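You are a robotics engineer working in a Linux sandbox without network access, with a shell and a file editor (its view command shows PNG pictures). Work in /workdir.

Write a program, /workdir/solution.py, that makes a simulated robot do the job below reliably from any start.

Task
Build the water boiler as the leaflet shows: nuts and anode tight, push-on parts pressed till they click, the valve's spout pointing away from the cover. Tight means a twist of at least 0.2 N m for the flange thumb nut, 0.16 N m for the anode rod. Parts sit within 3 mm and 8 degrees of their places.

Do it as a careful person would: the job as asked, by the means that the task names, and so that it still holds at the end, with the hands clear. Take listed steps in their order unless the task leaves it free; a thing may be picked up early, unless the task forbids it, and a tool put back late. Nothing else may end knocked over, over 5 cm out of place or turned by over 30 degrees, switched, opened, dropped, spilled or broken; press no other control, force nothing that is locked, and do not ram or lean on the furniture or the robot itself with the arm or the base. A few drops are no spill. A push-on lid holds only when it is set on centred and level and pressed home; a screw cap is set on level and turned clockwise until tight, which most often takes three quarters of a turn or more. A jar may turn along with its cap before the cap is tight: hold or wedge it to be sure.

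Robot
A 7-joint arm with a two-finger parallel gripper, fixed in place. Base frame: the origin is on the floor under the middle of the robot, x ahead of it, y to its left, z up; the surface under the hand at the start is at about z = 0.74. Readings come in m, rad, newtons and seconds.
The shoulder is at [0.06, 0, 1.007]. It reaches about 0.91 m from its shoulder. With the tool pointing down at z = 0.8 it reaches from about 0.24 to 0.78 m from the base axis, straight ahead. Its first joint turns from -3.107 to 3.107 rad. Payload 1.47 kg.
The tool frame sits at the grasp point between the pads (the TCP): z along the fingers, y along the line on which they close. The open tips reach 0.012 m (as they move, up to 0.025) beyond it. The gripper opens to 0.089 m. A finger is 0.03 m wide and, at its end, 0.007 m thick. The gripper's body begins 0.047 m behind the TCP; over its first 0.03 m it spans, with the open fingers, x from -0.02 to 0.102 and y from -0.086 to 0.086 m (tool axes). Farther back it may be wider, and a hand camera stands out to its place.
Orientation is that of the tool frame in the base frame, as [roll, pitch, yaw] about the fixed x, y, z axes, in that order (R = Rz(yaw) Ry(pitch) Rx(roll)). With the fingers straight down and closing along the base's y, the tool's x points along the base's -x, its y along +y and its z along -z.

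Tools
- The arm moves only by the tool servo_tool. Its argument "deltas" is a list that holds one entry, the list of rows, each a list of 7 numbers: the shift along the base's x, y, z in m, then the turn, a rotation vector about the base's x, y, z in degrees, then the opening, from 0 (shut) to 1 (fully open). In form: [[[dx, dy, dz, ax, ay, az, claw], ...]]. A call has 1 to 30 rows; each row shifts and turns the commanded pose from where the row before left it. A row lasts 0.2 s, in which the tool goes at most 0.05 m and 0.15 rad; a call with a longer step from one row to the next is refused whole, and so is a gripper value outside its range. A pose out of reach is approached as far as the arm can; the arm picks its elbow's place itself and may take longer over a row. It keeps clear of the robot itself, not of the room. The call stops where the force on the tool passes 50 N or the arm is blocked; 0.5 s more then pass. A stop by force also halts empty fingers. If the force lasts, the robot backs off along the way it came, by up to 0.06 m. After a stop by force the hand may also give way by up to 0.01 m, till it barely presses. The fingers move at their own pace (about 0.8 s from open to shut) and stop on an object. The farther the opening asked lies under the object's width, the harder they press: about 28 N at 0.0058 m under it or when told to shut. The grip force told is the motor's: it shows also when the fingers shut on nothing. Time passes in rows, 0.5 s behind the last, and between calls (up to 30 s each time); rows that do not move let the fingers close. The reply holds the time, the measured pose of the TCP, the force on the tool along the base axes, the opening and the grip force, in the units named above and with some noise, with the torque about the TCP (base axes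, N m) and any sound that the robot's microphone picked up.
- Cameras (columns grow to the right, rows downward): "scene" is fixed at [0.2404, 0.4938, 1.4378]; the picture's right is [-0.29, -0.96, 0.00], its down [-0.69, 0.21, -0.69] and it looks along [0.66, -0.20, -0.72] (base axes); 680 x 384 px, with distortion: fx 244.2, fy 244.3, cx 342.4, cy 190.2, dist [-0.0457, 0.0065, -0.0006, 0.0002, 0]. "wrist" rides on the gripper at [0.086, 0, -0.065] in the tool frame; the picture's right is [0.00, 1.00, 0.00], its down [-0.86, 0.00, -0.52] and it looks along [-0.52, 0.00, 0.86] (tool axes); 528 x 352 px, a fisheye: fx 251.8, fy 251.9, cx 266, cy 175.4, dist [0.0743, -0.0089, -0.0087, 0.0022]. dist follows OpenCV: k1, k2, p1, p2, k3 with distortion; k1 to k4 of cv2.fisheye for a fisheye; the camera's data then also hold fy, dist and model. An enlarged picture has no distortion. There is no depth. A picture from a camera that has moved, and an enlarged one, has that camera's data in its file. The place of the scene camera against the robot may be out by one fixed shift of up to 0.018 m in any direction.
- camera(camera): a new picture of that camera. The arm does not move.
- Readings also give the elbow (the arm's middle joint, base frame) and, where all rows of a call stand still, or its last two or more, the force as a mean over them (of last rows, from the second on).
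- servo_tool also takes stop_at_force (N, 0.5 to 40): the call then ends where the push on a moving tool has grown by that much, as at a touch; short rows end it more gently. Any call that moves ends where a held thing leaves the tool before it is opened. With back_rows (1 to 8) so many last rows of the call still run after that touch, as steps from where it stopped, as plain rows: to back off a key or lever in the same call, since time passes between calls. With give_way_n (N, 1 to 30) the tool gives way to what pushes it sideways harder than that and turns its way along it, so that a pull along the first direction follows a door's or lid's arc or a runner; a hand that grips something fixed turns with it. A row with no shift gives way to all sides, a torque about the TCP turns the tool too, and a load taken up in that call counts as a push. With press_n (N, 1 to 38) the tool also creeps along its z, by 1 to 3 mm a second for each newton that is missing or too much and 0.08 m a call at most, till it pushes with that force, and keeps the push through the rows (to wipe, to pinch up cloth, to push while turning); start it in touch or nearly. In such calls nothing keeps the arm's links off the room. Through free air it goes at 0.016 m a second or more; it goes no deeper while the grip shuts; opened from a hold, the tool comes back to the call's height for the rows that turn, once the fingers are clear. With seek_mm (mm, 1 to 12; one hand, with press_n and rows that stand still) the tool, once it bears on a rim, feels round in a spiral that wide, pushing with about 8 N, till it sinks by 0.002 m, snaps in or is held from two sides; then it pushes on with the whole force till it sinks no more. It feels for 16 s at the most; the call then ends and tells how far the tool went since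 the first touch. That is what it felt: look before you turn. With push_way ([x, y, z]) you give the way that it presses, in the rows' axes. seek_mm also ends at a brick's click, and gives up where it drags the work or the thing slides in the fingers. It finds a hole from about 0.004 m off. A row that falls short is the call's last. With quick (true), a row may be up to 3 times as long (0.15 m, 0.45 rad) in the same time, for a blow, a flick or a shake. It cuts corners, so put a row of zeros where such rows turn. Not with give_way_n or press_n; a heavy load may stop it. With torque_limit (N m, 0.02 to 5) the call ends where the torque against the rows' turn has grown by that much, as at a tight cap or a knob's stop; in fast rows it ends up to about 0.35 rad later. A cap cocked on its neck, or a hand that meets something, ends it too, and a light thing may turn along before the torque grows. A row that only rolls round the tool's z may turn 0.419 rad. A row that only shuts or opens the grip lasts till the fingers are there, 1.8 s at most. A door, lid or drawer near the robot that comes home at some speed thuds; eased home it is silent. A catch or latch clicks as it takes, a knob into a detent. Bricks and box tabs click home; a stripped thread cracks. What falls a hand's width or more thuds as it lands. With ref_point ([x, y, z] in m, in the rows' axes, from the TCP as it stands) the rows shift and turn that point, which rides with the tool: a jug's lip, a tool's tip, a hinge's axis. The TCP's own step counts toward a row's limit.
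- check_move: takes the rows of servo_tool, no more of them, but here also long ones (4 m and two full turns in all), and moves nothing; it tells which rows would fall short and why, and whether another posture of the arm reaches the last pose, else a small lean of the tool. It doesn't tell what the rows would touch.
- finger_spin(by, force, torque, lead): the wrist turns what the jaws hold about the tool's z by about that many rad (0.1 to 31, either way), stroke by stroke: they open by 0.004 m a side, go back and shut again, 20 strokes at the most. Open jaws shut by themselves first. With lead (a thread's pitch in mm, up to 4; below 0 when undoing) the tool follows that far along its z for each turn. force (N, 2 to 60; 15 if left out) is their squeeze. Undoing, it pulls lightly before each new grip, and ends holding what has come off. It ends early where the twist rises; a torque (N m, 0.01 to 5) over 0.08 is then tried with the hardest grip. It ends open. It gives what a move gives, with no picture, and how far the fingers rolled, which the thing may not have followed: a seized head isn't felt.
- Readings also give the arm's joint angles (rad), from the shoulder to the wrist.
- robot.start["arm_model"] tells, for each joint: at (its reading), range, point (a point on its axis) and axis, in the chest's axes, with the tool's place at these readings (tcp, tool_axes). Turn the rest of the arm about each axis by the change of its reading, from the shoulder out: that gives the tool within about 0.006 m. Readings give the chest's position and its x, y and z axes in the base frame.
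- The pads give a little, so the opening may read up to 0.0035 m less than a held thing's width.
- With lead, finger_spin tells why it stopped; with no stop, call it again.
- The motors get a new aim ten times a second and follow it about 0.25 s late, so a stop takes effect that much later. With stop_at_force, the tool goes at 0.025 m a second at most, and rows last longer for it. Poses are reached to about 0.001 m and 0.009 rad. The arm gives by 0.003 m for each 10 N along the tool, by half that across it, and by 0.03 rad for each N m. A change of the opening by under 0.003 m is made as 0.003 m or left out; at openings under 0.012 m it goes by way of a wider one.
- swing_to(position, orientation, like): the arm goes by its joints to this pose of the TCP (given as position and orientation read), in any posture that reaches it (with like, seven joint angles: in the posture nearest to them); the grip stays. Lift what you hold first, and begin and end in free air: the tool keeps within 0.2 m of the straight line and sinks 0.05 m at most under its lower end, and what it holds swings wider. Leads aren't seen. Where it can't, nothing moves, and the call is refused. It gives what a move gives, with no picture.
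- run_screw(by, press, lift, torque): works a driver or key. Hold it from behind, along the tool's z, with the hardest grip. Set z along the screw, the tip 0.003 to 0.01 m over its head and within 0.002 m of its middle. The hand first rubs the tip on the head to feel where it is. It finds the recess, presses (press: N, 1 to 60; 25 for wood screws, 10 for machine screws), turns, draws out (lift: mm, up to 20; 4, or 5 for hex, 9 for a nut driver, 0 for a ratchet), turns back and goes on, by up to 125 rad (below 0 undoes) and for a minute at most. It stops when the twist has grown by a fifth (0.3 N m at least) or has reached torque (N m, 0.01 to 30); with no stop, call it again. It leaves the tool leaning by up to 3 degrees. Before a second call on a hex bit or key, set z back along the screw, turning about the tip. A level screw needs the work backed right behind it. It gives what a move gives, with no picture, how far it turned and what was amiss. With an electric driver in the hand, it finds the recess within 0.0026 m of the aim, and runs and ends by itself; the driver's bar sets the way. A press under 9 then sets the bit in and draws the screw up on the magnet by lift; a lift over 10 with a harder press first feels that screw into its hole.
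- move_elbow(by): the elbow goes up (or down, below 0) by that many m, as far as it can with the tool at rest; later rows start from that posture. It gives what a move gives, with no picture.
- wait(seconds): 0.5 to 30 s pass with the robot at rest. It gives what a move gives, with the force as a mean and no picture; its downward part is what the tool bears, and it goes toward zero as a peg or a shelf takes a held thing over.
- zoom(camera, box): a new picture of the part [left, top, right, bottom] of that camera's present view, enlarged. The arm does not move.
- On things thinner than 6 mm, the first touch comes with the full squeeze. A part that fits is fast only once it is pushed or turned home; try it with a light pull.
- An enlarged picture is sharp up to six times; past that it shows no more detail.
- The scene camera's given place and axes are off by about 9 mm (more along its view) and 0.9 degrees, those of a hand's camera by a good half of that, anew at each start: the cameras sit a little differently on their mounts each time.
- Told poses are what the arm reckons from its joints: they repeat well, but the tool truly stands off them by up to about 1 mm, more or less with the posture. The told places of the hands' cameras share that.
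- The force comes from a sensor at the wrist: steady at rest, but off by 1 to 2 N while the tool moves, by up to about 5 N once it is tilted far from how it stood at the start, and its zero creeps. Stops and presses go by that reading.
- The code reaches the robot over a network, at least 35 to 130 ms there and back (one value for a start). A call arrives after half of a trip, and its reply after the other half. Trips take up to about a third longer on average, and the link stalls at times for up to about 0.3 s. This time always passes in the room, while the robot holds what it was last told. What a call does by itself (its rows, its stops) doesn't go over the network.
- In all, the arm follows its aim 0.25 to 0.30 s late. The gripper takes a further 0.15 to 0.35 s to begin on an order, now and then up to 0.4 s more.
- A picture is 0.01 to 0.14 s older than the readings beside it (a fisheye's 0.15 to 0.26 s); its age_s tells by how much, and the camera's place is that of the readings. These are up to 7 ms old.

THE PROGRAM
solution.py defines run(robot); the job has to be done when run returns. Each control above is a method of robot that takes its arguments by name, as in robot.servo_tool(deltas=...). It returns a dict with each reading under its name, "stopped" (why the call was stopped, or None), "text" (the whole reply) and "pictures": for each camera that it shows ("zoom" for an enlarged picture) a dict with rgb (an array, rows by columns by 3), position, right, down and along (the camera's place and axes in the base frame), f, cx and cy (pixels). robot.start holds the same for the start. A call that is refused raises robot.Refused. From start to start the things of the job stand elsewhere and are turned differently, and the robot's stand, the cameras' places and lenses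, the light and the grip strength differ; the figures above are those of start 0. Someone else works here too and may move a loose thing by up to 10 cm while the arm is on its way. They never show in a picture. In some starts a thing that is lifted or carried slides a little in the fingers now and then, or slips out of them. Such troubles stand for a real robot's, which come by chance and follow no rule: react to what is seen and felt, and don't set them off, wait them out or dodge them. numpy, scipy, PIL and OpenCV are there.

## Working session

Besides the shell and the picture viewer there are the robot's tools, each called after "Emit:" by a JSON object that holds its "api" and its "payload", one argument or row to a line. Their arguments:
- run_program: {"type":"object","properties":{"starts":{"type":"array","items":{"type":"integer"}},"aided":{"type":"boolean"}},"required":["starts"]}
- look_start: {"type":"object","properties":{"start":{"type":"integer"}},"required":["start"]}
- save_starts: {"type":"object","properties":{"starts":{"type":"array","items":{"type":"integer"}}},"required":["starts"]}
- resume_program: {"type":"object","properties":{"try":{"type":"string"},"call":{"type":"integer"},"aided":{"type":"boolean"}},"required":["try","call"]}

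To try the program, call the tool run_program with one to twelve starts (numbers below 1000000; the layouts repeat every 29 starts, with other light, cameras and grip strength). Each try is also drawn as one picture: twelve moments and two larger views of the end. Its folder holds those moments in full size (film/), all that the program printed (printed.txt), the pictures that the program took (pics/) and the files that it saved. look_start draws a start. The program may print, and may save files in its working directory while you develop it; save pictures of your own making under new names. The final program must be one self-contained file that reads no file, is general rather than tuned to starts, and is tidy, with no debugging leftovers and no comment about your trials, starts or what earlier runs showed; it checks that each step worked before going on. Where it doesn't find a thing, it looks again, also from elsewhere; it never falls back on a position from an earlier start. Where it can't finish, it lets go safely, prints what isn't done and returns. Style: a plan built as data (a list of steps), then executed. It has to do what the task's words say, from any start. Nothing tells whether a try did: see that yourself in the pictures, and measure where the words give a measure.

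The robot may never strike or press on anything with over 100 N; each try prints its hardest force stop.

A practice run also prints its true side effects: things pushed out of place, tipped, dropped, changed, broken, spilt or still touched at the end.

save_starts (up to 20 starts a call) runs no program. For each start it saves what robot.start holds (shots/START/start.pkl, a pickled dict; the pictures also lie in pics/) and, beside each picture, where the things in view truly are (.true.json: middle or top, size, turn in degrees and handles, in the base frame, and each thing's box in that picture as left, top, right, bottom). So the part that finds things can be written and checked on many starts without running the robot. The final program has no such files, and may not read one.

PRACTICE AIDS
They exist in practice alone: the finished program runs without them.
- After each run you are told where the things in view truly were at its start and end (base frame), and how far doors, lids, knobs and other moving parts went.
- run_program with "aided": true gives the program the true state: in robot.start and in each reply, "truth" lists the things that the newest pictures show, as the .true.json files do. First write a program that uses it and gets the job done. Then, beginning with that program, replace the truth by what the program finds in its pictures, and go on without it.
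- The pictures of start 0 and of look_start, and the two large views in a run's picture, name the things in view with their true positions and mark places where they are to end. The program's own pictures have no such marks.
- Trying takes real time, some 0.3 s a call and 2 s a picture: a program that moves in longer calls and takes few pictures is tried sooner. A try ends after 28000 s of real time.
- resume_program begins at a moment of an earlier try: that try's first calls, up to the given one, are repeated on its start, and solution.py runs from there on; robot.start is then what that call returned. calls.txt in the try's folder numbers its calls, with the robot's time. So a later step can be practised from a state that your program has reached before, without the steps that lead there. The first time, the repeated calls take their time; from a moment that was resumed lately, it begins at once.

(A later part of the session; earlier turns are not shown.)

Emit:
{"api": "resume_program", "payload": {
  "try": "028_start160",
  "call": 316
}}

```text
start 160: the program ran to its end; ended at 467 s after 25 calls; force stops 0; side effects: none; picture: runs/031_start160/film.png
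truly, at the start (base frame, m): boiler tank middle [0.437, -0.045, 0.812], turned -86.0 degrees; flange gasket middle [0.293, -0.203, 0.746], turned 18.0 degrees; heating element middle [0.344, -0.51, 0.794], turned -107.0 degrees; insulating bush middle [0.248, 0.214, 0.746], turned -176.0 degrees; insulating bush middle [0.408, 0.358, 0.746], turned -21.0 degrees; insulating bush middle [0.292, 0.319, 0.746], turned -102.0 degrees; insulating bush middle [0.426, 0.46, 0.746], turned -142.0 degrees; red pipe collar middle [0.285, 0.006, 0.745], turned -51.0 degrees; blue pipe collar middle [0.344, 0.268, 0.745], turned -156.0 degrees; flange thumb nut middle [0.409, -0.306, 0.747], turned -180.0 degrees; flange thumb nut middle [0.57, -0.058, 0.747], turned 14.0 degrees; flange thumb nut middle [0.308, -0.329, 0.747], turned 174.0 degrees; flange thumb nut middle [0.384, -0.392, 0.747], turned -53.0 degrees; rod thermostat middle [0.576, -0.44, 0.759], turned -94.0 degrees; terminal cover middle [0.567, 0.217, 0.779], turned 101.0 degrees; thermostat knob middle [0.295, 0.079, 0.749], turned -128.0 degrees
truly, at the end (base frame, m): boiler tank middle [0.437, -0.045, 0.812], turned -86.0 degrees; heating element middle [0.433, 0.025, 0.831], turned -87.0 degrees; insulating bush middle [0.471, 0.07, 0.862], turned 143.0 degrees; insulating bush middle [0.393, -0.02, 0.862], turned -91.0 degrees; insulating bush middle [0.477, -0.014, 0.862], turned -174.0 degrees; insulating bush middle [0.388, 0.064, 0.862], turned 162.0 degrees; red pipe collar middle [0.285, 0.006, 0.745], turned -51.0 degrees; blue pipe collar middle [0.344, 0.268, 0.745], turned -156.0 degrees; flange thumb nut middle [0.388, 0.064, 0.882], turned -148.0 degrees; flange thumb nut middle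 [0.57, -0.058, 0.747], turned 14.0 degrees; flange thumb nut middle [0.308, -0.329, 0.747], turned 174.0 degrees; flange thumb nut middle [0.384, -0.392, 0.747], turned -53.0 degrees; rod thermostat middle [0.576, -0.44, 0.759], turned -94.0 degrees; terminal cover middle [0.567, 0.217, 0.779], turned 101.0 degrees; thermostat knob middle [0.295, 0.079, 0.749], turned -128.0 degrees; anode rod middle [0.403, -0.339, 0.752], turned 9.0 degrees
```

```bash
cd /workdir && cut -c1-150 runs/031_start160/log.txt; for s in 146 149; do ./lg.sh 028 $s "=== blue collar" "=== red" | grep -v look_at_tank | cut -c1-150; done
```

```text
0.5 ok
1.0 ok
1.5 ok
2.0 ok
2.5 ok
3.0 ok
3.5 ok
4.0 ok
4.5 ok
5.0 ok
5.5 ok
6.0 ok
=== blue collar [903] t 2159.0 cpu 161
 take[908] blue collar at [0.287 0.436 0.744] tilt 0 lean 0 0 roll 0.0 cost 1.6 w 36.0 52.0 grip [ 0. -0. 28.4] 
 fit[912] take blue collar d [-0.7 -1.3 -0.2] [0. 0. 0.] 0.86
 held w 0.0349 16.2 f [ 0.2 -0.5 0.7] q [ 1.03 0.37 0.06 2.16 -0.03 0.6 -0.11]
 fit[921] fit_held blue collar d [-0.2 0.1 -0.2] [-0.1 0.2 -0.1] 0.96
 fit[921] sight gasket d [ 0.3 0. -0.2] [-0. 0. -0.] 0.91
 [924] sv {'stop_at_force': 5} f [0.1, -0.3, 0.8] w 0.0349 16.7 | stopped in row 3 touch
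 foot [121.7 -50.9 130.3]
 release[924] foot [121.7 -50.9 130.3] tilt 0.2 f [ 0.1 -0.3 0.8] 
 STUDY[947] blue collar views 5 trust 0.96 at [0.534 0.115 0.872] tilt 18 
TROUBLE[947] the blue collar is caught on its way ['build', 'persist', '<lambda>', 'attempt', 'put_on']
blue collar: the blue collar is caught on its way.
 STUDY[967] blue collar views 5 trust 0.97 at [0.534 0.115 0.872] tilt 17 
 take[971] blue collar at [0.534 0.115 0.87 ] tilt 17 lean -15 1 roll 0.1 cost 1.6 w 36.0 52.0 grip [-0.1 -0. 27.4] 
 fit[975] take blue collar d [-1.1 -0.8 0.6] [-0. -0. 4.2] 0.71
 held w 0.0357 21.6 f [0.3 0. 0.6] q [ 0.21 0.33 0.1 1.78 -0.17 1.28 -0.03]
 fit[984] fit_held blue collar d [-0.9 -0.3 0.1] [ 0.9 0.1 -0.4] 0.95
 fit[984] sight gasket d [ 0.1 -0.1 -0.1] [-0. -0. -0.] 0.88
 [987] sv {'stop_at_force': 5} f [0.1, -0.4, 1.6] w 0.0357 22.4 | stopped in row 9 touch
 foot [121.8 -51.2 99.2]
 release[987] foot [121.8 -51.2 99.2] tilt 0.2 f [ 0.1 -0.4 1.6] 
 fit[992] looks_home blue collar d [ 0.2 -0.3 -0.7] [ 0.8 -1.6 0. ] 0.91
 LOOKS HOME blue collar True
The blue collar is in place.
=== red collar [992] t 2311.1 cpu 194
=== blue collar [952] t 2261.6 cpu 159
 take[957] blue collar at [0.172 0.632 0.744] tilt 0 lean 0 0 roll 0.0 cost 1.6 w 36.0 52.0 grip [ 0. 0. 28.4] 
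 fit[961] take blue collar d [-0.7 -1.5 0.4] [ 0. 0. -0.] 0.8
 held w 0.0355 21.8 f [0. 0.3 0. ] q [ 1.37 0.8 0.04 1.44 -0.03 0.91 0.19]
 fit[970] fit_held blue collar d [-0.6 -0.1 0.7] [-0.3 0.6 -0.1] 0.91
 fit[970] sight gasket d [ 0.3 0. -0.2] [-0. -0. -0.] 0.91
 [973] sv {'stop_at_force': 5} f [0.4, 0.8, 0.0] w 0.0347 17.1 | stopped in row 4 touch
 foot [120.8 -50.7 129.4]
 release[973] foot [120.8 -50.7 129.4] tilt 0.2 f [0.4 0.8 0. ] 
 STUDY[996] blue collar views 5 trust 0.95 at [0.446 0.325 0.873] tilt 17 
TROUBLE[996] the blue collar is caught on its way ['build', 'persist', '<lambda>', 'attempt', 'put_on']
blue collar: the blue collar is caught on its way.
 STUDY[1018] blue collar views 5 trust 0.95 at [0.446 0.325 0.873] tilt 17 
 take[1022] blue collar at [0.445 0.325 0.87 ] tilt 17 lean -15 2 roll 0.05 cost 1.3 w 36.0 52.0 grip [-0.2 -0. 26.4] 
 fit[1026] take blue collar d [-1.4 -0.7 0.8] [ 0. 0. -1.5] 0.83
 held w 0.0351 19.2 f [-0.1 0.4 0. ] q [ 0.53 0.4 0.19 1.68 -0.05 1.33 0.31]
 fit[1035] fit_held blue collar d [-1.2 -0.7 0.9] [-0.1 0.2 -0. ] 0.92
 fit[1035] sight gasket d [ 0.2 0. -0.1] [-0. -0. -0.] 0.9
 [1038] sv {'stop_at_force': 5} f [-0.1, 0.2, 1.1] w 0.0351 16.2 | stopped in row 9 touch
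 foot [121.9 -51. 100.3]
 release[1038] foot [121.9 -51. 100.3] tilt 0.1 f [-0.1 0.2 1.1] 
 fit[1043] looks_home blue collar d [ 0.3 -0.3 -1. ] [ 1.8 -2. 0. ] 0.82
 LOOKS HOME blue collar True
The blue collar is in place.
=== red collar [1043] t 2419.6 cpu 190
```

```bash
cd /workdir && python3 - <<'E'
from ed import *
sub('src/80_build.py',
("""        arm, head = self.arm, head_of(thing.kind)
        tool = self.come_over(thing, head.high - 0.009, 2 * head.radius + 0.012)
        arm.move(tool, step=0.005, stop_at_force=7)
        for _ in range(6):
            arm.call("finger_spin", by=31, lead=step.pitch, torque=step.torque)
            arm.lose_aim()
            arm.opening = arm.width
            if arm.width < 2 * head.radius:
                raise Trouble(f"the {step.part} is not on its thread")
            if "rose to the torque" in (arm.stopped or ""):
                return
""","""        \"\"\"Tightens in half turns about the middle of the wrist's range; near its ends the elbow is forced aside.\"\"\"
        arm, head = self.arm, head_of(thing.kind)
        opening = 2 * head.radius + 0.012
        arm.move(self.come_over(thing, head.high - 0.009, opening), step=0.005, stop_at_force=7)
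        for _ in range(round(2 * (step.loose - step.home) / step.pitch) + 10):
            arm.rows([np.r_[0, 0, 0, 0, 0, (arm.joints[6] / DEG + 90) / 12]] * 12)
            arm.call("finger_spin", by=3.1, lead=step.pitch, torque=step.torque)
            is_off, is_tight = arm.width < 2 * head.radius - 3 * MM, "rose to the torque" in (arm.stopped or "")
            arm.lose_aim()
            arm.fingers(opening)
            if is_off:
                raise Trouble(f"the {step.part} is not on its thread")
            if is_tight:
                return
"""),
("""    def recover(self):
""","""    def back_off(self):
        \"\"\"Rises a little; at a slant if the arm stands so near the robot's body that it cannot go straight up.\"\"\"
        arm, sideways = self.arm, turn_about(self.scene.shoulder, -3 * DEG * UP)
        outward = shift(*0.02 * level(self.polar(arm.pose[:3, 3])[1]))
        for aside in (np.eye(4), sideways, outward, inverse(sideways)):
            arm.move(aside @ shift(z=0.04) @ arm.aim, step=0.01, stop_at_force=15)
            if "robot's body" not in arm.reply["text"]:
                return

    def recover(self):
"""),
("""                if "robot's body" in self.arm.reply["text"] and self.arm.joints[0] > 1.5:
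                    self.arm.move(turn_about(self.scene.shoulder, -3 * DEG * UP) @ shift(z=0.02) @ self.arm.aim, stop_at_force=15)
                self.arm.move(shift(z=0.04) @ self.arm.aim, step=0.01, stop_at_force=15)
""","""                self.back_off()
"""),
("""
    def withdraw(self):
        self.arm.move(shift(z=0.05) @ self.arm.aim, stop_at_force=15)
""",""),
("builder.withdraw()","builder.back_off()"))
E
tail -32 src/80_build.py; grep -n "robot's body" keep/0*/log.txt | awk -F: '{print $1}' | uniq -c; python3 trc.py 023 21 690 720 | head -0; grep -n "body" keep/023_start21/log.txt | sed -e "s/ tq \[[^]]*\]//" | head -8 | cut -c1-260
```

```text
            self.arm.heard = ""
            raise Trouble(f"the {step.part} does not sit as it should")
        if step.has_spout and abs(self.spout_error(step, thing)) > 6 * DEG:
            raise Trouble("the spout does not point away from the cover")
        scene.things.remove(thing)
        scene.tank.shape = scene.tank.shape.joined(thing.shape, step.pose(step.home, self.turn_on_tank(step, thing.pose)))

    def persist(self, name, action):
        """Repeats an action till it goes through, or till the troubles get too many; returns whether it went through."""
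        troubles = []
        while len(troubles) < ATTEMPTS and all(troubles.count(trouble) < SAME_TROUBLES for trouble in troubles):
            try:
                action(len(troubles))
                return True
            except Exception as trouble:
                print(f"{name}: {trouble}.")
                troubles.append(str(trouble))
                self.recover()
        return False

    def build(self, step):
        thing = max(self.scene.of_kind(step.part), key=lambda t: t.trust)
        return self.persist(step.part, lambda count: self.attempt(step, thing, afresh=count % 3 == 2))


def run(robot):
    builder, steps = Builder(robot), list(PLAN)
    if builder.persist("survey", lambda count: builder.survey(count * 7 * DEG)):
        while steps and builder.build(steps[0]):
            print(f"The {steps.pop(0).part} is in place.")
    builder.back_off()
    print("Not done: " + ", ".join(step.part for step in steps) if steps else "The boiler is built.")
     16 keep/020_start3/log.txt
     21 keep/023_start21/log.txt
      4 keep/027_start134/log.txt
     27 keep/028_start160/log.txt
366:  [842] servo_tool {} t 2083.9 p [0.0612, 0.5515, 0.8101] f [0.4, 1.7, -1.5] w 0.0416 0.1 | stops so far: 2 / stopped in row 1: the arm was blocked (arm near the robot's body); the commanded pose is now the measured one 
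367:TROUBLE[842] the arm did not get where it was going (stopped in row 1: the arm was blocked (arm near the robot's body); the commanded pose is now the measured one) ['<genexpr>', '<genexpr>', 'view_from_above', 'travel', 'glide']
368:lamp: the arm did not get where it was going (stopped in row 1: the arm was blocked (arm near the robot's body); the commanded pose is now the measured one).
369:  [843] servo_tool {'stop_at_force': 15} t 2084.9 p [0.0611, 0.5516, 0.8121] f [0.0, 1.5, -0.8] w 0.0888 0.1 | stops so far: 3 / stopped in row 2: the arm was blocked (arm near the robot's body); the commanded pose is now the measured one 
370:  [844] servo_tool {} t 2085.7 p [0.0611, 0.5514, 0.8117] f [0.0, 1.4, -1.0] w 0.0888 0.1 | stops so far: 4 / stopped in row 1: the arm was blocked (arm near the robot's body); the commanded pose is now the measured one 
371:TROUBLE[844] the arm did not get where it was going (stopped in row 1: the arm was blocked (arm near the robot's body); the commanded pose is now the measured one) ['<genexpr>', '<genexpr>', 'view_from_above', 'travel', 'glide']
372:lamp: the arm did not get where it was going (stopped in row 1: the arm was blocked (arm near the robot's body); the commanded pose is now the measured one).
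373:  [845] servo_tool {'stop_at_force': 15} t 2086.5 p [0.0611, 0.5514, 0.8118] f [0.4, 1.6, -1.4] w 0.0888 0.1 | stops so far: 5 / stopped in row 1: the arm was blocked (arm near the robot's body); the commanded pose is now the measured one Exception ignored on flushing sys.stdout:
BrokenPipeError: [Errno 32] Broken pipe
```

```bash
cd /workdir && grep -h "finger_spin" keep/0*/log.txt | sed -e 's/.*strokes: [0-9]*//' -e 's/[0-9.]\+/N/g' | sort | uniq -c; grep -h "held w" keep/02[378]*/log.txt | awk '{print int($4)}' | sort -n | uniq -c | tr '\n' ';'; grep -h "too hard" runs/*/log.txt | cut -c1-330 | head -5
```

```text
    469  
      6  / stopped: the arm has no room for the strokes 
    233  / stopped: the twist at the wrist rose to the torque asked for 
      2 0;      2 1;     18 2;     19 3;      2 4;      1 5;      1 10;      1 15;     28 16;     14 17;     27 18;     84 19;     57 20;    124 21;    115 22;     16 23;     50 24;     15 25;     21 26;    272 27;     17 28;  [2] finger_spin {'by': 6.3, 'lead': 2, 'torque': 0.3} t 324.9 p [0.4623, 0.162, 0.8949] f [-0.4, 0.4, -0.2] tq [-0.07, -0.08, -0.03] w 0.0156 0.0 | fingers rolled: 2.077 / strokes: 3 / stopped: it turns too hard, or the strokes slip, at about 0.18 N m 
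  [203] finger_spin {'by': 31, 'lead': 1.25, 'torque': 0.3} t 380.1 p [0.6563, -0.0793, 0.8931] f [0.2, 0.1, 0.2] tq [-0.01, 0.04, 0.0] w 0.0144 0.1 | fingers rolled: 10.751 / strokes: 6 / stopped: it turns too hard, or the strokes slip, at about 0.15 N m 
  [205] finger_spin {'by': 31, 'lead': 1.25, 'torque': 0.3} t 499.4 p [0.656, -0.0807, 0.8929] f [0.1, 0.2, 0.0] tq [-0.03, 0.01, -0.01] w 0.0144 0.1 | fingers rolled: 9.599 / strokes: 6 / stopped: it turns too hard, or the strokes slip, at about 0.15 N m 
  [207] finger_spin {'by': 31, 'lead': 1.25, 'torque': 0.3} t 618.2 p [0.6556, -0.081, 0.8936] f [0.2, 0.5, -0.3] tq [-0.06, 0.03, -0.01] w 0.0144 0.0 | fingers rolled: 6.632 / strokes: 7 / stopped: it turns too hard, or the strokes slip, at about 0.18 N m 
  [208] finger_spin {'by': 31, 'lead': 1.25, 'torque': 0.3} t 644.4 p [0.6554, -0.0809, 0.8935] f [0.0, 0.2, 0.0] tq [-0.03, 0.0, -0.02] w 0.0144 0.1 | fingers rolled: 2.269 / strokes: 4 / stopped: it turns too hard, or the strokes slip, at about 0.17 N m 
```

```bash
cd /workdir && ./mk.sh ex/hook.py && cp -r src src_032
```

```text
(no output)
```

Emit:
{"api": "run_program", "payload": {
  "starts": [184,185,189,193,194,196,197,198,199,200,201,202]
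}}

```text
start 184: the program ran to its end; ended at 2902 s after 1498 calls; force stops 0; side effects: none; picture: runs/032_start184/film.png
truly, at the start (base frame, m): boiler tank middle [0.44, -0.071, 0.812], turned 21.0 degrees; flange gasket middle [0.374, -0.269, 0.746], turned -82.0 degrees; heating element middle [0.56, -0.527, 0.787], turned 165.0 degrees; insulating bush middle [0.25, 0.098, 0.746], turned 65.0 degrees; insulating bush middle [0.438, 0.311, 0.746], turned -130.0 degrees; insulating bush middle [0.339, 0.233, 0.746], turned 107.0 degrees; insulating bush middle [0.312, 0.41, 0.746], turned 63.0 degrees; red pipe collar middle [0.417, 0.391, 0.745], turned 63.0 degrees; blue pipe collar middle [0.256, 0.423, 0.745], turned -120.0 degrees; flange thumb nut middle [0.457, -0.362, 0.747], turned -27.0 degrees; flange thumb nut middle [0.708, -0.295, 0.747], turned -124.0 degrees; flange thumb nut middle [0.371, -0.382, 0.747], turned 4.0 degrees; flange thumb nut middle [0.289, -0.301, 0.747], turned -13.0 degrees; rod thermostat middle [0.595, -0.222, 0.759], turned -65.0 degrees; terminal cover middle [0.472, 0.215, 0.779], turned -175.0 degrees; thermostat knob middle [0.266, 0.313, 0.749], turned 129.0 degrees
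truly, at the end (base frame, m): boiler tank middle [0.44, -0.071, 0.812], turned 21.0 degrees; red pipe collar middle [0.537, 0.019, 0.845], turned -48.0 degrees; blue pipe collar middle [0.572, -0.075, 0.845], turned 131.0 degrees; terminal cover middle [0.375, -0.096, 0.879], turned 110.0 degrees; thermostat knob middle [0.375, -0.096, 0.929], turned 49.0 degrees; anode cap middle [0.482, -0.034, 0.853], turned -164.0 degrees; pilot lens middle [0.51, -0.109, 0.853], turned 27.0 degrees; safety valve middle [0.58, -0.072, 0.882], turned 21.0 degrees; pipe end cap middle [0.537, 0.019, 0.868], turned -60.0 degrees; rod holder middle [0.539, -0.319, 0.785], turned -84.0 degrees; water boiler leaflet middle [0.774, 0.123, 0.873], turned -82.0 degrees

start 185: the program ran to its end; ended at 3165 s after 1651 calls; force stops 0; side effects: none; picture: runs/032_start185/film.png
truly, at the start (base frame, m): boiler tank middle [0.437, -0.014, 0.812], turned 4.0 degrees; flange gasket middle [0.366, -0.174, 0.746], turned -28.0 degrees; heating element middle [0.344, -0.419, 0.794], turned -91.0 degrees; insulating bush middle [0.651, -0.006, 0.746], turned 55.0 degrees; insulating bush middle [0.603, 0.164, 0.746], turned -133.0 degrees; insulating bush middle [0.33, 0.141, 0.746], turned -29.0 degrees; insulating bush middle [0.484, 0.134, 0.746], turned 63.0 degrees; red pipe collar middle [0.372, 0.402, 0.745], turned -41.0 degrees; blue pipe collar middle [0.528, 0.42, 0.745], turned 136.0 degrees; flange thumb nut middle [0.307, -0.27, 0.747], turned -89.0 degrees; flange thumb nut middle [0.392, -0.268, 0.747], turned -123.0 degrees; flange thumb nut middle [0.257, -0.452, 0.747], turned -95.0 degrees; flange thumb nut middle [0.431, -0.483,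 0.747], turned -96.0 degrees; rod thermostat middle [0.631, -0.276, 0.759], turned 47.0 degrees; terminal cover middle [0.513, 0.285, 0.779], turned 166.0 degrees; thermostat knob middle [0.66, 0.488, 0.749], turned -177.0 degrees
truly, at the end (base frame, m): boiler tank middle [0.436, -0.014, 0.812], turned 4.0 degrees; red pipe collar middle [0.554, 0.044, 0.845], turned -165.0 degrees; blue pipe collar middle [0.561, -0.055, 0.845], turned -68.0 degrees; terminal cover middle [0.367, -0.019, 0.879], turned 94.0 degrees; thermostat knob middle [0.367, -0.019, 0.929], turned 60.0 degrees; anode cap middle [0.487, 0.01, 0.853], turned -91.0 degrees; pilot lens middle [0.493, -0.07, 0.853], turned -11.0 degrees; safety valve middle [0.57, -0.054, 0.882], turned 2.0 degrees; pipe end cap middle [0.554, 0.045, 0.868], turned 169.0 degrees; rod holder middle [0.522, -0.272, 0.785], turned -91.0 degrees; water boiler leaflet middle [0.81, 0.056, 0.873], turned -83.0 degrees

start 189: the program ran to its end; ended at 2738 s after 1408 calls; force stops 1, the hardest at 57 N; side effects: none; picture: runs/032_start189/film.png
truly, at the start (base frame, m): boiler tank middle [0.437, -0.045, 0.812], turned -86.0 degrees; flange gasket middle [0.293, -0.203, 0.746], turned 18.0 degrees; heating element middle [0.344, -0.51, 0.794], turned -107.0 degrees; insulating bush middle [0.248, 0.214, 0.746], turned -176.0 degrees; insulating bush middle [0.408, 0.359, 0.746], turned -21.0 degrees; insulating bush middle [0.291, 0.319, 0.746], turned -102.0 degrees; insulating bush middle [0.425, 0.46, 0.746], turned -142.0 degrees; red pipe collar middle [0.285, 0.006, 0.745], turned -51.0 degrees; blue pipe collar middle [0.343, 0.268, 0.745], turned -156.0 degrees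; flange thumb nut middle [0.409, -0.306, 0.747], turned -180.0 degrees; flange thumb nut middle [0.57, -0.058, 0.747], turned 14.0 degrees; flange thumb nut middle [0.308, -0.328, 0.747], turned 174.0 degrees; flange thumb nut middle [0.384, -0.391, 0.747], turned -53.0 degrees; rod thermostat middle [0.577, -0.44, 0.759], turned -94.0 degrees; terminal cover middle [0.566, 0.217, 0.779], turned 101.0 degrees; thermostat knob middle [0.295, 0.079, 0.749], turned -128.0 degrees
truly, at the end (base frame, m): boiler tank middle [0.437, -0.044, 0.812], turned -86.0 degrees; red pipe collar middle [0.496, -0.163, 0.845], turned 76.0 degrees; blue pipe collar middle [0.395, -0.17, 0.845], turned 77.0 degrees; terminal cover middle [0.432, 0.025, 0.879], turned 93.0 degrees; thermostat knob middle [0.432, 0.025, 0.929], turned 85.0 degrees; anode cap middle [0.46, -0.095, 0.853], turned 133.0 degrees; pilot lens middle [0.381, -0.1, 0.853], turned -44.0 degrees; safety valve middle [0.396, -0.177, 0.882], turned -85.0 degrees; pipe end cap middle [0.495, -0.163, 0.868], turned 12.0 degrees; rod holder middle [0.506, -0.333, 0.785], turned -88.0 degrees; element holder middle [0.344, -0.51, 0.777], turned -107.0 degrees

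start 193: the program ran to its end; ended at 2445 s after 1237 calls; force stops 0; side effects: none; picture: runs/032_start193/film.png
truly, at the start (base frame, m): boiler tank middle [0.453, 0.058, 0.812], turned -91.0 degrees; flange gasket middle [0.654, -0.08, 0.746], turned -8.0 degrees; heating element middle [0.371, -0.418, 0.794], turned -87.0 degrees; insulating bush middle [0.529, 0.333, 0.746], turned -49.0 degrees; insulating bush middle [0.602, 0.467, 0.746], turned -133.0 degrees; insulating bush middle [0.345, 0.374, 0.746], turned -131.0 degrees; red pipe collar middle [0.302, 0.559, 0.745], turned -118.0 degrees; blue pipe collar middle [0.588, 0.551, 0.745], turned 6.0 degrees; flange thumb nut middle [0.665, -0.277, 0.747], turned 40.0 degrees; flange thumb nut middle [0.68, -0.177, 0.747], turned -17.0 degrees; flange thumb nut middle [0.431, -0.152, 0.747], turned -157.0 degrees; flange thumb nut middle [0.318, -0.095, 0.747], turned 76.0 degrees; rod thermostat middle [0.334, -0.325, 0.759], turned -180.0 degrees; terminal cover middle [0.654, 0.349, 0.779], turned 33.0 degrees; thermostat knob middle [0.424, 0.398, 0.749], turned 160.0 degrees; anode rod middle [0.522, -0.447, 0.752], turned -30.0 degrees
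truly, at the end (base frame, m): boiler tank middle [0.452, 0.058, 0.812], turned -91.0 degrees; red pipe collar middle [0.5, -0.065, 0.845], turned -152.0 degrees; blue pipe collar middle [0.401, -0.064, 0.845], turned 5.0 degrees; terminal cover middle [0.453, 0.128, 0.879], turned -2.0 degrees; thermostat knob middle [0.453, 0.128, 0.929], turned 127.0 degrees; anode cap middle [0.472, 0.005, 0.853], turned 50.0 degrees; pilot lens middle [0.392, 0.007, 0.853], turned -77.0 degrees; safety valve middle [0.4, -0.071, 0.882], turned -90.0 degrees; pipe end cap middle [0.5, -0.065, 0.868], turned -30.0 degrees; rod holder middle [0.543, -0.253, 0.785], turned -87.0 degrees

start 194: the program ran to its end; ended at 2890 s after 1437 calls; force stops 0; side effects: none; picture: runs/032_start194/film.png
truly, at the start (base frame, m): boiler tank middle [0.422, -0.022, 0.812], turned 11.0 degrees; flange gasket middle [0.692, -0.43, 0.746], turned -89.0 degrees; heating element middle [0.382, -0.478, 0.794], turned -83.0 degrees; insulating bush middle [0.373, 0.189, 0.746], turned -137.0 degrees; insulating bush middle [0.271, 0.15, 0.746], turned -20.0 degrees; insulating bush middle [0.44, 0.348, 0.746], turned 135.0 degrees; insulating bush middle [0.298, 0.234, 0.746], turned -71.0 degrees; red pipe collar middle [0.239, 0.351, 0.745], turned 156.0 degrees; blue pipe collar middle [0.356, 0.404, 0.745], turned 52.0 degrees; flange thumb nut middle [0.333, -0.245, 0.747], turned -175.0 degrees; flange thumb nut middle [0.418, -0.209, 0.747], turned -66.0 degrees; flange thumb nut middle [0.552, -0.143, 0.747], turned -69.0 degrees; rod thermostat middle [0.658, -0.176, 0.759], turned 157.0 degrees; terminal cover middle [0.595, 0.43, 0.779], turned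 -167.0 degrees; thermostat knob middle [0.451, 0.232, 0.749], turned -89.0 degrees; anode rod middle [0.548, -0.397, 0.751], turned -92.0 degrees
truly, at the end (base frame, m): boiler tank middle [0.422, -0.022, 0.812], turned 11.0 degrees; red pipe collar middle [0.532, 0.05, 0.845], turned -147.0 degrees; blue pipe collar middle [0.551, -0.049, 0.845], turned -91.0 degrees; terminal cover middle [0.353, -0.035, 0.879], turned -169.0 degrees; thermostat knob middle [0.353, -0.035, 0.929], turned -77.0 degrees; anode cap middle [0.469, 0.007, 0.853], turned 57.0 degrees; pilot lens middle [0.484, -0.071, 0.853], turned -29.0 degrees; safety valve middle [0.559, -0.047, 0.882], turned 11.0 degrees; pipe end cap middle [0.532, 0.05, 0.868], turned -62.0 degrees; rod holder middle [0.556, -0.268, 0.785], turned -83.0 degrees; water boiler leaflet middle [0.819, 0.025, 0.873], turned -83.0 degrees

start 196: the program ran to its end; ended at 2426 s after 1293 calls; force stops 0; side effects: none; picture: runs/032_start196/film.png
truly, at the start (base frame, m): boiler tank middle [0.516, -0.002, 0.812], turned 26.0 degrees; flange gasket middle [0.38, -0.227, 0.746], turned -84.0 degrees; heating element middle [0.322, -0.478, 0.794], turned -98.0 degrees; insulating bush middle [0.379, 0.299, 0.746], turned 73.0 degrees; insulating bush middle [0.296, -0.018, 0.746], turned -9.0 degrees; insulating bush middle [0.685, 0.22, 0.746], turned -67.0 degrees; insulating bush middle [0.474, 0.399, 0.746], turned -100.0 degrees; red pipe collar middle [0.314, 0.379, 0.745], turned -110.0 degrees; blue pipe collar middle [0.562, 0.45, 0.745], turned 71.0 degrees; flange thumb nut middle [0.264, -0.262, 0.747], turned 35.0 degrees; flange thumb nut middle [0.291,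 -0.079, 0.747], turned 102.0 degrees; flange thumb nut middle [0.669, -0.21, 0.747], turned -88.0 degrees; flange thumb nut middle [0.293, -0.21, 0.747], turned 104.0 degrees; rod thermostat middle [0.41, -0.334, 0.759], turned 128.0 degrees; terminal cover middle [0.575, 0.26, 0.779], turned -97.0 degrees; thermostat knob middle [0.401, 0.395, 0.749], turned 99.0 degrees
truly, at the end (base frame, m): boiler tank middle [0.516, -0.002, 0.812], turned 26.0 degrees; red pipe collar middle [0.604, 0.095, 0.845], turned 67.0 degrees; blue pipe collar middle [0.647, 0.005, 0.845], turned -112.0 degrees; terminal cover middle [0.453, -0.032, 0.879], turned -154.0 degrees; thermostat knob middle [0.453, -0.032, 0.929], turned 35.0 degrees; anode cap middle [0.554, 0.038, 0.853], turned 170.0 degrees; pilot lens middle [0.589, -0.034, 0.853], turned 19.0 degrees; safety valve middle [0.655, 0.009, 0.882], turned 26.0 degrees; pipe end cap middle [0.605, 0.096, 0.868], turned 74.0 degrees; water boiler leaflet middle [0.826, 0.043, 0.873], turned -96.0 degrees; rod holder middle [0.509, -0.305, 0.785], turned -94.0 degrees

start 197: the program ran to its end; ended at 2585 s after 1366 calls; force stops 0; side effects: none; picture: runs/032_start197/film.png
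truly, at the start (base frame, m): boiler tank middle [0.632, 0.066, 0.812], turned -173.0 degrees; flange gasket middle [0.755, -0.256, 0.746], turned 55.0 degrees; heating element middle [0.501, -0.252, 0.794], turned -66.0 degrees; insulating bush middle [0.38, 0.299, 0.746], turned -123.0 degrees; insulating bush middle [0.401, 0.516, 0.746], turned 155.0 degrees; insulating bush middle [0.757, 0.452, 0.746], turned 52.0 degrees; insulating bush middle [0.404, 0.155, 0.746], turned 51.0 degrees; red pipe collar middle [0.489, 0.574, 0.745], turned -8.0 degrees; blue pipe collar middle [0.624, 0.555, 0.745], turned -105.0 degrees; flange thumb nut middle [0.43, -0.09, 0.747], turned -142.0 degrees; flange thumb nut middle [0.395, 0.006, 0.747], turned -102.0 degrees; flange thumb nut middle [0.491, -0.403, 0.747], turned -142.0 degrees; flange thumb nut middle [0.525, -0.101, 0.747], turned -20.0 degrees; rod thermostat middle [0.703, -0.123, 0.759], turned 77.0 degrees; terminal cover middle [0.655, 0.29, 0.779], turned -50.0 degrees; thermostat knob middle [0.487, 0.314, 0.749], turned -19.0 degrees
truly, at the end (base frame, m): boiler tank middle [0.632, 0.066, 0.812], turned -173.0 degrees; red pipe collar middle [0.517, 0.002, 0.845], turned -175.0 degrees; blue pipe collar middle [0.505, 0.102, 0.845], turned -129.0 degrees; terminal cover middle [0.702, 0.074, 0.879], turned -81.0 degrees; thermostat knob middle [0.702, 0.074, 0.928], turned -56.0 degrees; anode cap middle [0.583, 0.04, 0.853], turned 96.0 degrees; pilot lens middle [0.574, 0.12, 0.853], turned 78.0 degrees; safety valve middle [0.498, 0.101, 0.882], turned -172.0 degrees; pipe end cap middle [0.517, 0.002, 0.868], turned 11.0 degrees; element holder middle [0.501, -0.252, 0.777], turned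 -66.0 degrees; rod holder middle [0.623, -0.227, 0.785], turned -89.0 degrees

start 198: the program ran to its end; ended at 2503 s after 1253 calls; force stops 0; side effects: none; picture: runs/032_start198/film.png
truly, at the start (base frame, m): boiler tank middle [0.434, -0.004, 0.812], turned -85.0 degrees; flange gasket middle [0.247, -0.06, 0.746], turned -11.0 degrees; heating element middle [0.359, -0.479, 0.794], turned -90.0 degrees; insulating bush middle [0.224, 0.287, 0.746], turned -129.0 degrees; insulating bush middle [0.561, 0.125, 0.746], turned 101.0 degrees; insulating bush middle [0.291, 0.125, 0.746], turned 46.0 degrees; insulating bush middle [0.235, 0.14, 0.746], turned -158.0 degrees; red pipe collar middle [0.608, 0.181, 0.745], turned -20.0 degrees; blue pipe collar middle [0.439, 0.475, 0.745], turned 161.0 degrees; flange thumb nut middle [0.396, -0.23, 0.747], turned -29.0 degrees; flange thumb nut middle [0.309, -0.272, 0.747], turned 70.0 degrees; flange thumb nut middle [0.439, -0.3, 0.747], turned 178.0 degrees; flange thumb nut middle [0.559, -0.425, 0.747], turned -159.0 degrees; rod thermostat middle [0.592, -0.206, 0.759], turned -130.0 degrees; terminal cover middle [0.41, 0.305, 0.779], turned 135.0 degrees; thermostat knob middle [0.289, 0.037, 0.749], turned -6.0 degrees
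truly, at the end (base frame, m): boiler tank middle [0.433, -0.004, 0.812], turned -85.0 degrees; red pipe collar middle [0.494, -0.121, 0.845], turned -75.0 degrees; blue pipe collar middle [0.395, -0.13, 0.845], turned 91.0 degrees; terminal cover middle [0.426, 0.065, 0.879], turned 95.0 degrees; thermostat knob middle [0.426, 0.065, 0.929], turned -165.0 degrees; anode cap middle [0.457, -0.054, 0.853], turned -168.0 degrees; pilot lens middle [0.378, -0.062, 0.853], turned -29.0 degrees; safety valve middle [0.395, -0.138, 0.882], turned -86.0 degrees; pipe end cap middle [0.494, -0.121, 0.868], turned -86.0 degrees; rod holder middle [0.516, -0.288, 0.785], turned -85.0 degrees; element holder middle [0.359, -0.479, 0.777], turned -90.0 degrees

start 199: the program ran to its end; ended at 3113 s after 1653 calls; force stops 1, the hardest at 50 N; side effects: none; picture: runs/032_start199/film.png
truly, at the start (base frame, m): boiler tank middle [0.438, 0.416, 0.812], turned -129.0 degrees; flange gasket middle [0.406, 0.161, 0.746], turned -23.0 degrees; heating element middle [0.602, 0.096, 0.794], turned -42.0 degrees; insulating bush middle [0.594, 0.344, 0.746], turned 125.0 degrees; insulating bush middle [0.362, 0.54, 0.746], turned 119.0 degrees; insulating bush middle [0.068, 0.425, 0.746], turned -90.0 degrees; insulating bush middle [0.301, 0.777, 0.746], turned 107.0 degrees; red pipe collar middle [0.225, 0.638, 0.745], turned 144.0 degrees; blue pipe collar middle [-0.004, 0.489, 0.745], turned 11.0 degrees; flange thumb nut middle [0.32, 0.233, 0.747], turned 126.0 degrees; flange thumb nut middle [0.564, 0.312, 0.747], turned 33.0 degrees; flange thumb nut middle [0.711, 0.08, 0.747], turned -64.0 degrees; flange thumb nut middle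 [0.452, 0.216, 0.747], turned -22.0 degrees; rod thermostat middle [0.829, 0.182, 0.759], turned 63.0 degrees; terminal cover middle [0.211, 0.491, 0.779], turned 61.0 degrees; thermostat knob middle [0.051, 0.65, 0.749], turned 129.0 degrees
truly, at the end (base frame, m): boiler tank middle [0.438, 0.416, 0.812], turned -129.0 degrees; red pipe collar middle [0.399, 0.291, 0.845], turned 101.0 degrees; blue pipe collar middle [0.322, 0.354, 0.845], turned -42.0 degrees; terminal cover middle [0.484, 0.471, 0.879], turned 51.0 degrees; thermostat knob middle [0.482, 0.471, 0.928], turned -66.0 degrees; anode cap middle [0.42, 0.364, 0.853], turned 112.0 degrees; pilot lens middle [0.358, 0.414, 0.853], turned 161.0 degrees; safety valve middle [0.317, 0.348, 0.882], turned -128.0 degrees; pipe end cap middle [0.399, 0.29, 0.868], turned -12.0 degrees

start 200: the program ran to its end; ended at 3071 s after 1529 calls; force stops 0; side effects: none; picture: runs/032_start200/film.png
truly, at the start (base frame, m): boiler tank middle [0.401, 0.295, 0.812], turned -48.0 degrees; flange gasket middle [0.363, 0.115, 0.746], turned -134.0 degrees; heating element middle [0.699, -0.062, 0.794], turned -43.0 degrees; insulating bush middle [0.114, 0.484, 0.746], turned 148.0 degrees; insulating bush middle [0.243, 0.422, 0.746], turned -136.0 degrees; insulating bush middle [0.095, 0.602, 0.746], turned -11.0 degrees; insulating bush middle [-0.036, 0.524, 0.746], turned 32.0 degrees; red pipe collar middle [0.284, 0.176, 0.745], turned 150.0 degrees; blue pipe collar middle [0.148, 0.738, 0.745], turned 15.0 degrees; flange thumb nut middle [0.601, 0.068, 0.747], turned -28.0 degrees; flange thumb nut middle [0.795, 0.145, 0.747], turned -70.0 degrees; flange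 thumb nut middle [0.575, 0.347, 0.747], turned 57.0 degrees; flange thumb nut middle [0.616, 0.233, 0.747], turned -146.0 degrees; rod thermostat middle [0.487, 0.426, 0.759], turned -75.0 degrees; terminal cover middle [0.317, 0.563, 0.779], turned -53.0 degrees; thermostat knob middle [0.223, 0.683, 0.749], turned -101.0 degrees
truly, at the end (base frame, m): boiler tank middle [0.401, 0.295, 0.812], turned -48.0 degrees; red pipe collar middle [0.52, 0.239, 0.845], turned 11.0 degrees; blue pipe collar middle [0.446, 0.171, 0.845], turned -37.0 degrees; terminal cover middle [0.354, 0.347, 0.879], turned -47.0 degrees; thermostat knob middle [0.354, 0.347, 0.929], turned -134.0 degrees; anode cap middle [0.451, 0.27, 0.853], turned 68.0 degrees; pilot lens middle [0.391, 0.216, 0.853], turned -40.0 degrees; safety valve middle [0.451, 0.165, 0.882], turned -47.0 degrees; pipe end cap middle [0.52, 0.238, 0.868], turned -101.0 degrees; rod holder middle [0.636, 0.117, 0.785], turned -48.0 degrees; element holder middle [0.699, -0.062, 0.777], turned -43.0 degrees

start 201: the program ran to its end; ended at 2452 s after 1256 calls; force stops 0; side effects: none; picture: runs/032_start201/film.png
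truly, at the start (base frame, m): boiler tank middle [0.473, 0.059, 0.812], turned -82.0 degrees; flange gasket middle [0.294, 0.139, 0.746], turned -138.0 degrees; heating element middle [0.418, -0.441, 0.794], turned -113.0 degrees; insulating bush middle [0.355, 0.34, 0.746], turned -177.0 degrees; insulating bush middle [0.277, 0.207, 0.746], turned -136.0 degrees; insulating bush middle [0.423, 0.299, 0.746], turned -120.0 degrees; insulating bush middle [0.271, 0.294, 0.746], turned -155.0 degrees; red pipe collar middle [0.647, 0.175, 0.745], turned 126.0 degrees; blue pipe collar middle [0.603, 0.54, 0.745], turned 87.0 degrees; flange thumb nut middle [0.638, 0.03, 0.747], turned 89.0 degrees; flange thumb nut middle [0.665, -0.264, 0.747], turned 15.0 degrees; flange thumb nut middle [0.38, -0.313, 0.747], turned -2.0 degrees; rod thermostat middle [0.346, -0.076, 0.759], turned -79.0 degrees; terminal cover middle [0.593, 0.346, 0.779], turned -79.0 degrees; thermostat knob middle [0.298, 0.564, 0.749], turned -124.0 degrees; anode rod middle [0.611, -0.235, 0.752], turned 66.0 degrees
truly, at the end (base frame, m): boiler tank middle [0.473, 0.059, 0.812], turned -82.0 degrees; red pipe collar middle [0.54, -0.055, 0.845], turned -152.0 degrees; blue pipe collar middle [0.441, -0.069, 0.845], turned 66.0 degrees; terminal cover middle [0.463, 0.128, 0.879], turned -82.0 degrees; thermostat knob middle [0.463, 0.128, 0.929], turned -175.0 degrees; anode cap middle [0.5, 0.01, 0.853], turned 123.0 degrees; pilot lens middle [0.421, -0.001, 0.853], turned -93.0 degrees; safety valve middle [0.443, -0.076, 0.882], turned -84.0 degrees; pipe end cap middle [0.54, -0.055, 0.868], turned 6.0 degrees; rod holder middle [0.572, -0.255, 0.785], turned -61.0 degrees

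start 202: the program ran to its end; ended at 2786 s after 1435 calls; force stops 1, the hardest at 50 N; side effects: none; picture: runs/032_start202/film.png
truly, at the start (base frame, m): boiler tank middle [0.364, 0.358, 0.812], turned -43.0 degrees; flange gasket middle [0.47, 0.117, 0.746], turned -159.0 degrees; heating element middle [0.642, 0.018, 0.794], turned -58.0 degrees; insulating bush middle [0.224, 0.206, 0.746], turned 167.0 degrees; insulating bush middle [0.425, 0.551, 0.746], turned 88.0 degrees; insulating bush middle [0.287, 0.265, 0.746], turned -139.0 degrees; insulating bush middle [0.356, 0.555, 0.746], turned -160.0 degrees; red pipe collar middle [0.242, 0.286, 0.745], turned 46.0 degrees; blue pipe collar middle [0.064, 0.735, 0.745], turned 138.0 degrees; flange thumb nut middle [0.46, 0.472, 0.747], turned -114.0 degrees; flange thumb nut middle [0.558, 0.379, 0.747], turned -21.0 degrees; flange thumb nut middle [0.52, 0.18, 0.747], turned 40.0 degrees; flange thumb nut middle [0.818, 0.173, 0.747], turned 76.0 degrees; rod thermostat middle [0.319, 0.152, 0.759], turned -109.0 degrees; terminal cover middle [0.2, 0.582, 0.779], turned -141.0 degrees; thermostat knob middle [-0.026, 0.494, 0.749], turned 76.0 degrees
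truly, at the end (base frame, m): boiler tank middle [0.364, 0.358, 0.812], turned -43.0 degrees; red pipe collar middle [0.488, 0.313, 0.845], turned -27.0 degrees; blue pipe collar middle [0.42, 0.238, 0.845], turned 107.0 degrees; terminal cover middle [0.313, 0.405, 0.879], turned -132.0 degrees; thermostat knob middle [0.313, 0.405, 0.929], turned 108.0 degrees; anode cap middle [0.416, 0.337, 0.853], turned -152.0 degrees; pilot lens middle [0.362, 0.279, 0.853], turned -39.0 degrees; safety valve middle [0.425, 0.233, 0.882], turned -45.0 degrees; pipe end cap middle [0.488, 0.312, 0.868], turned -56.0 degrees; rod holder middle [0.615, 0.201, 0.785], turned -43.0 degrees; element holder middle [0.642, 0.018, 0.777], turned -58.0 degrees
```

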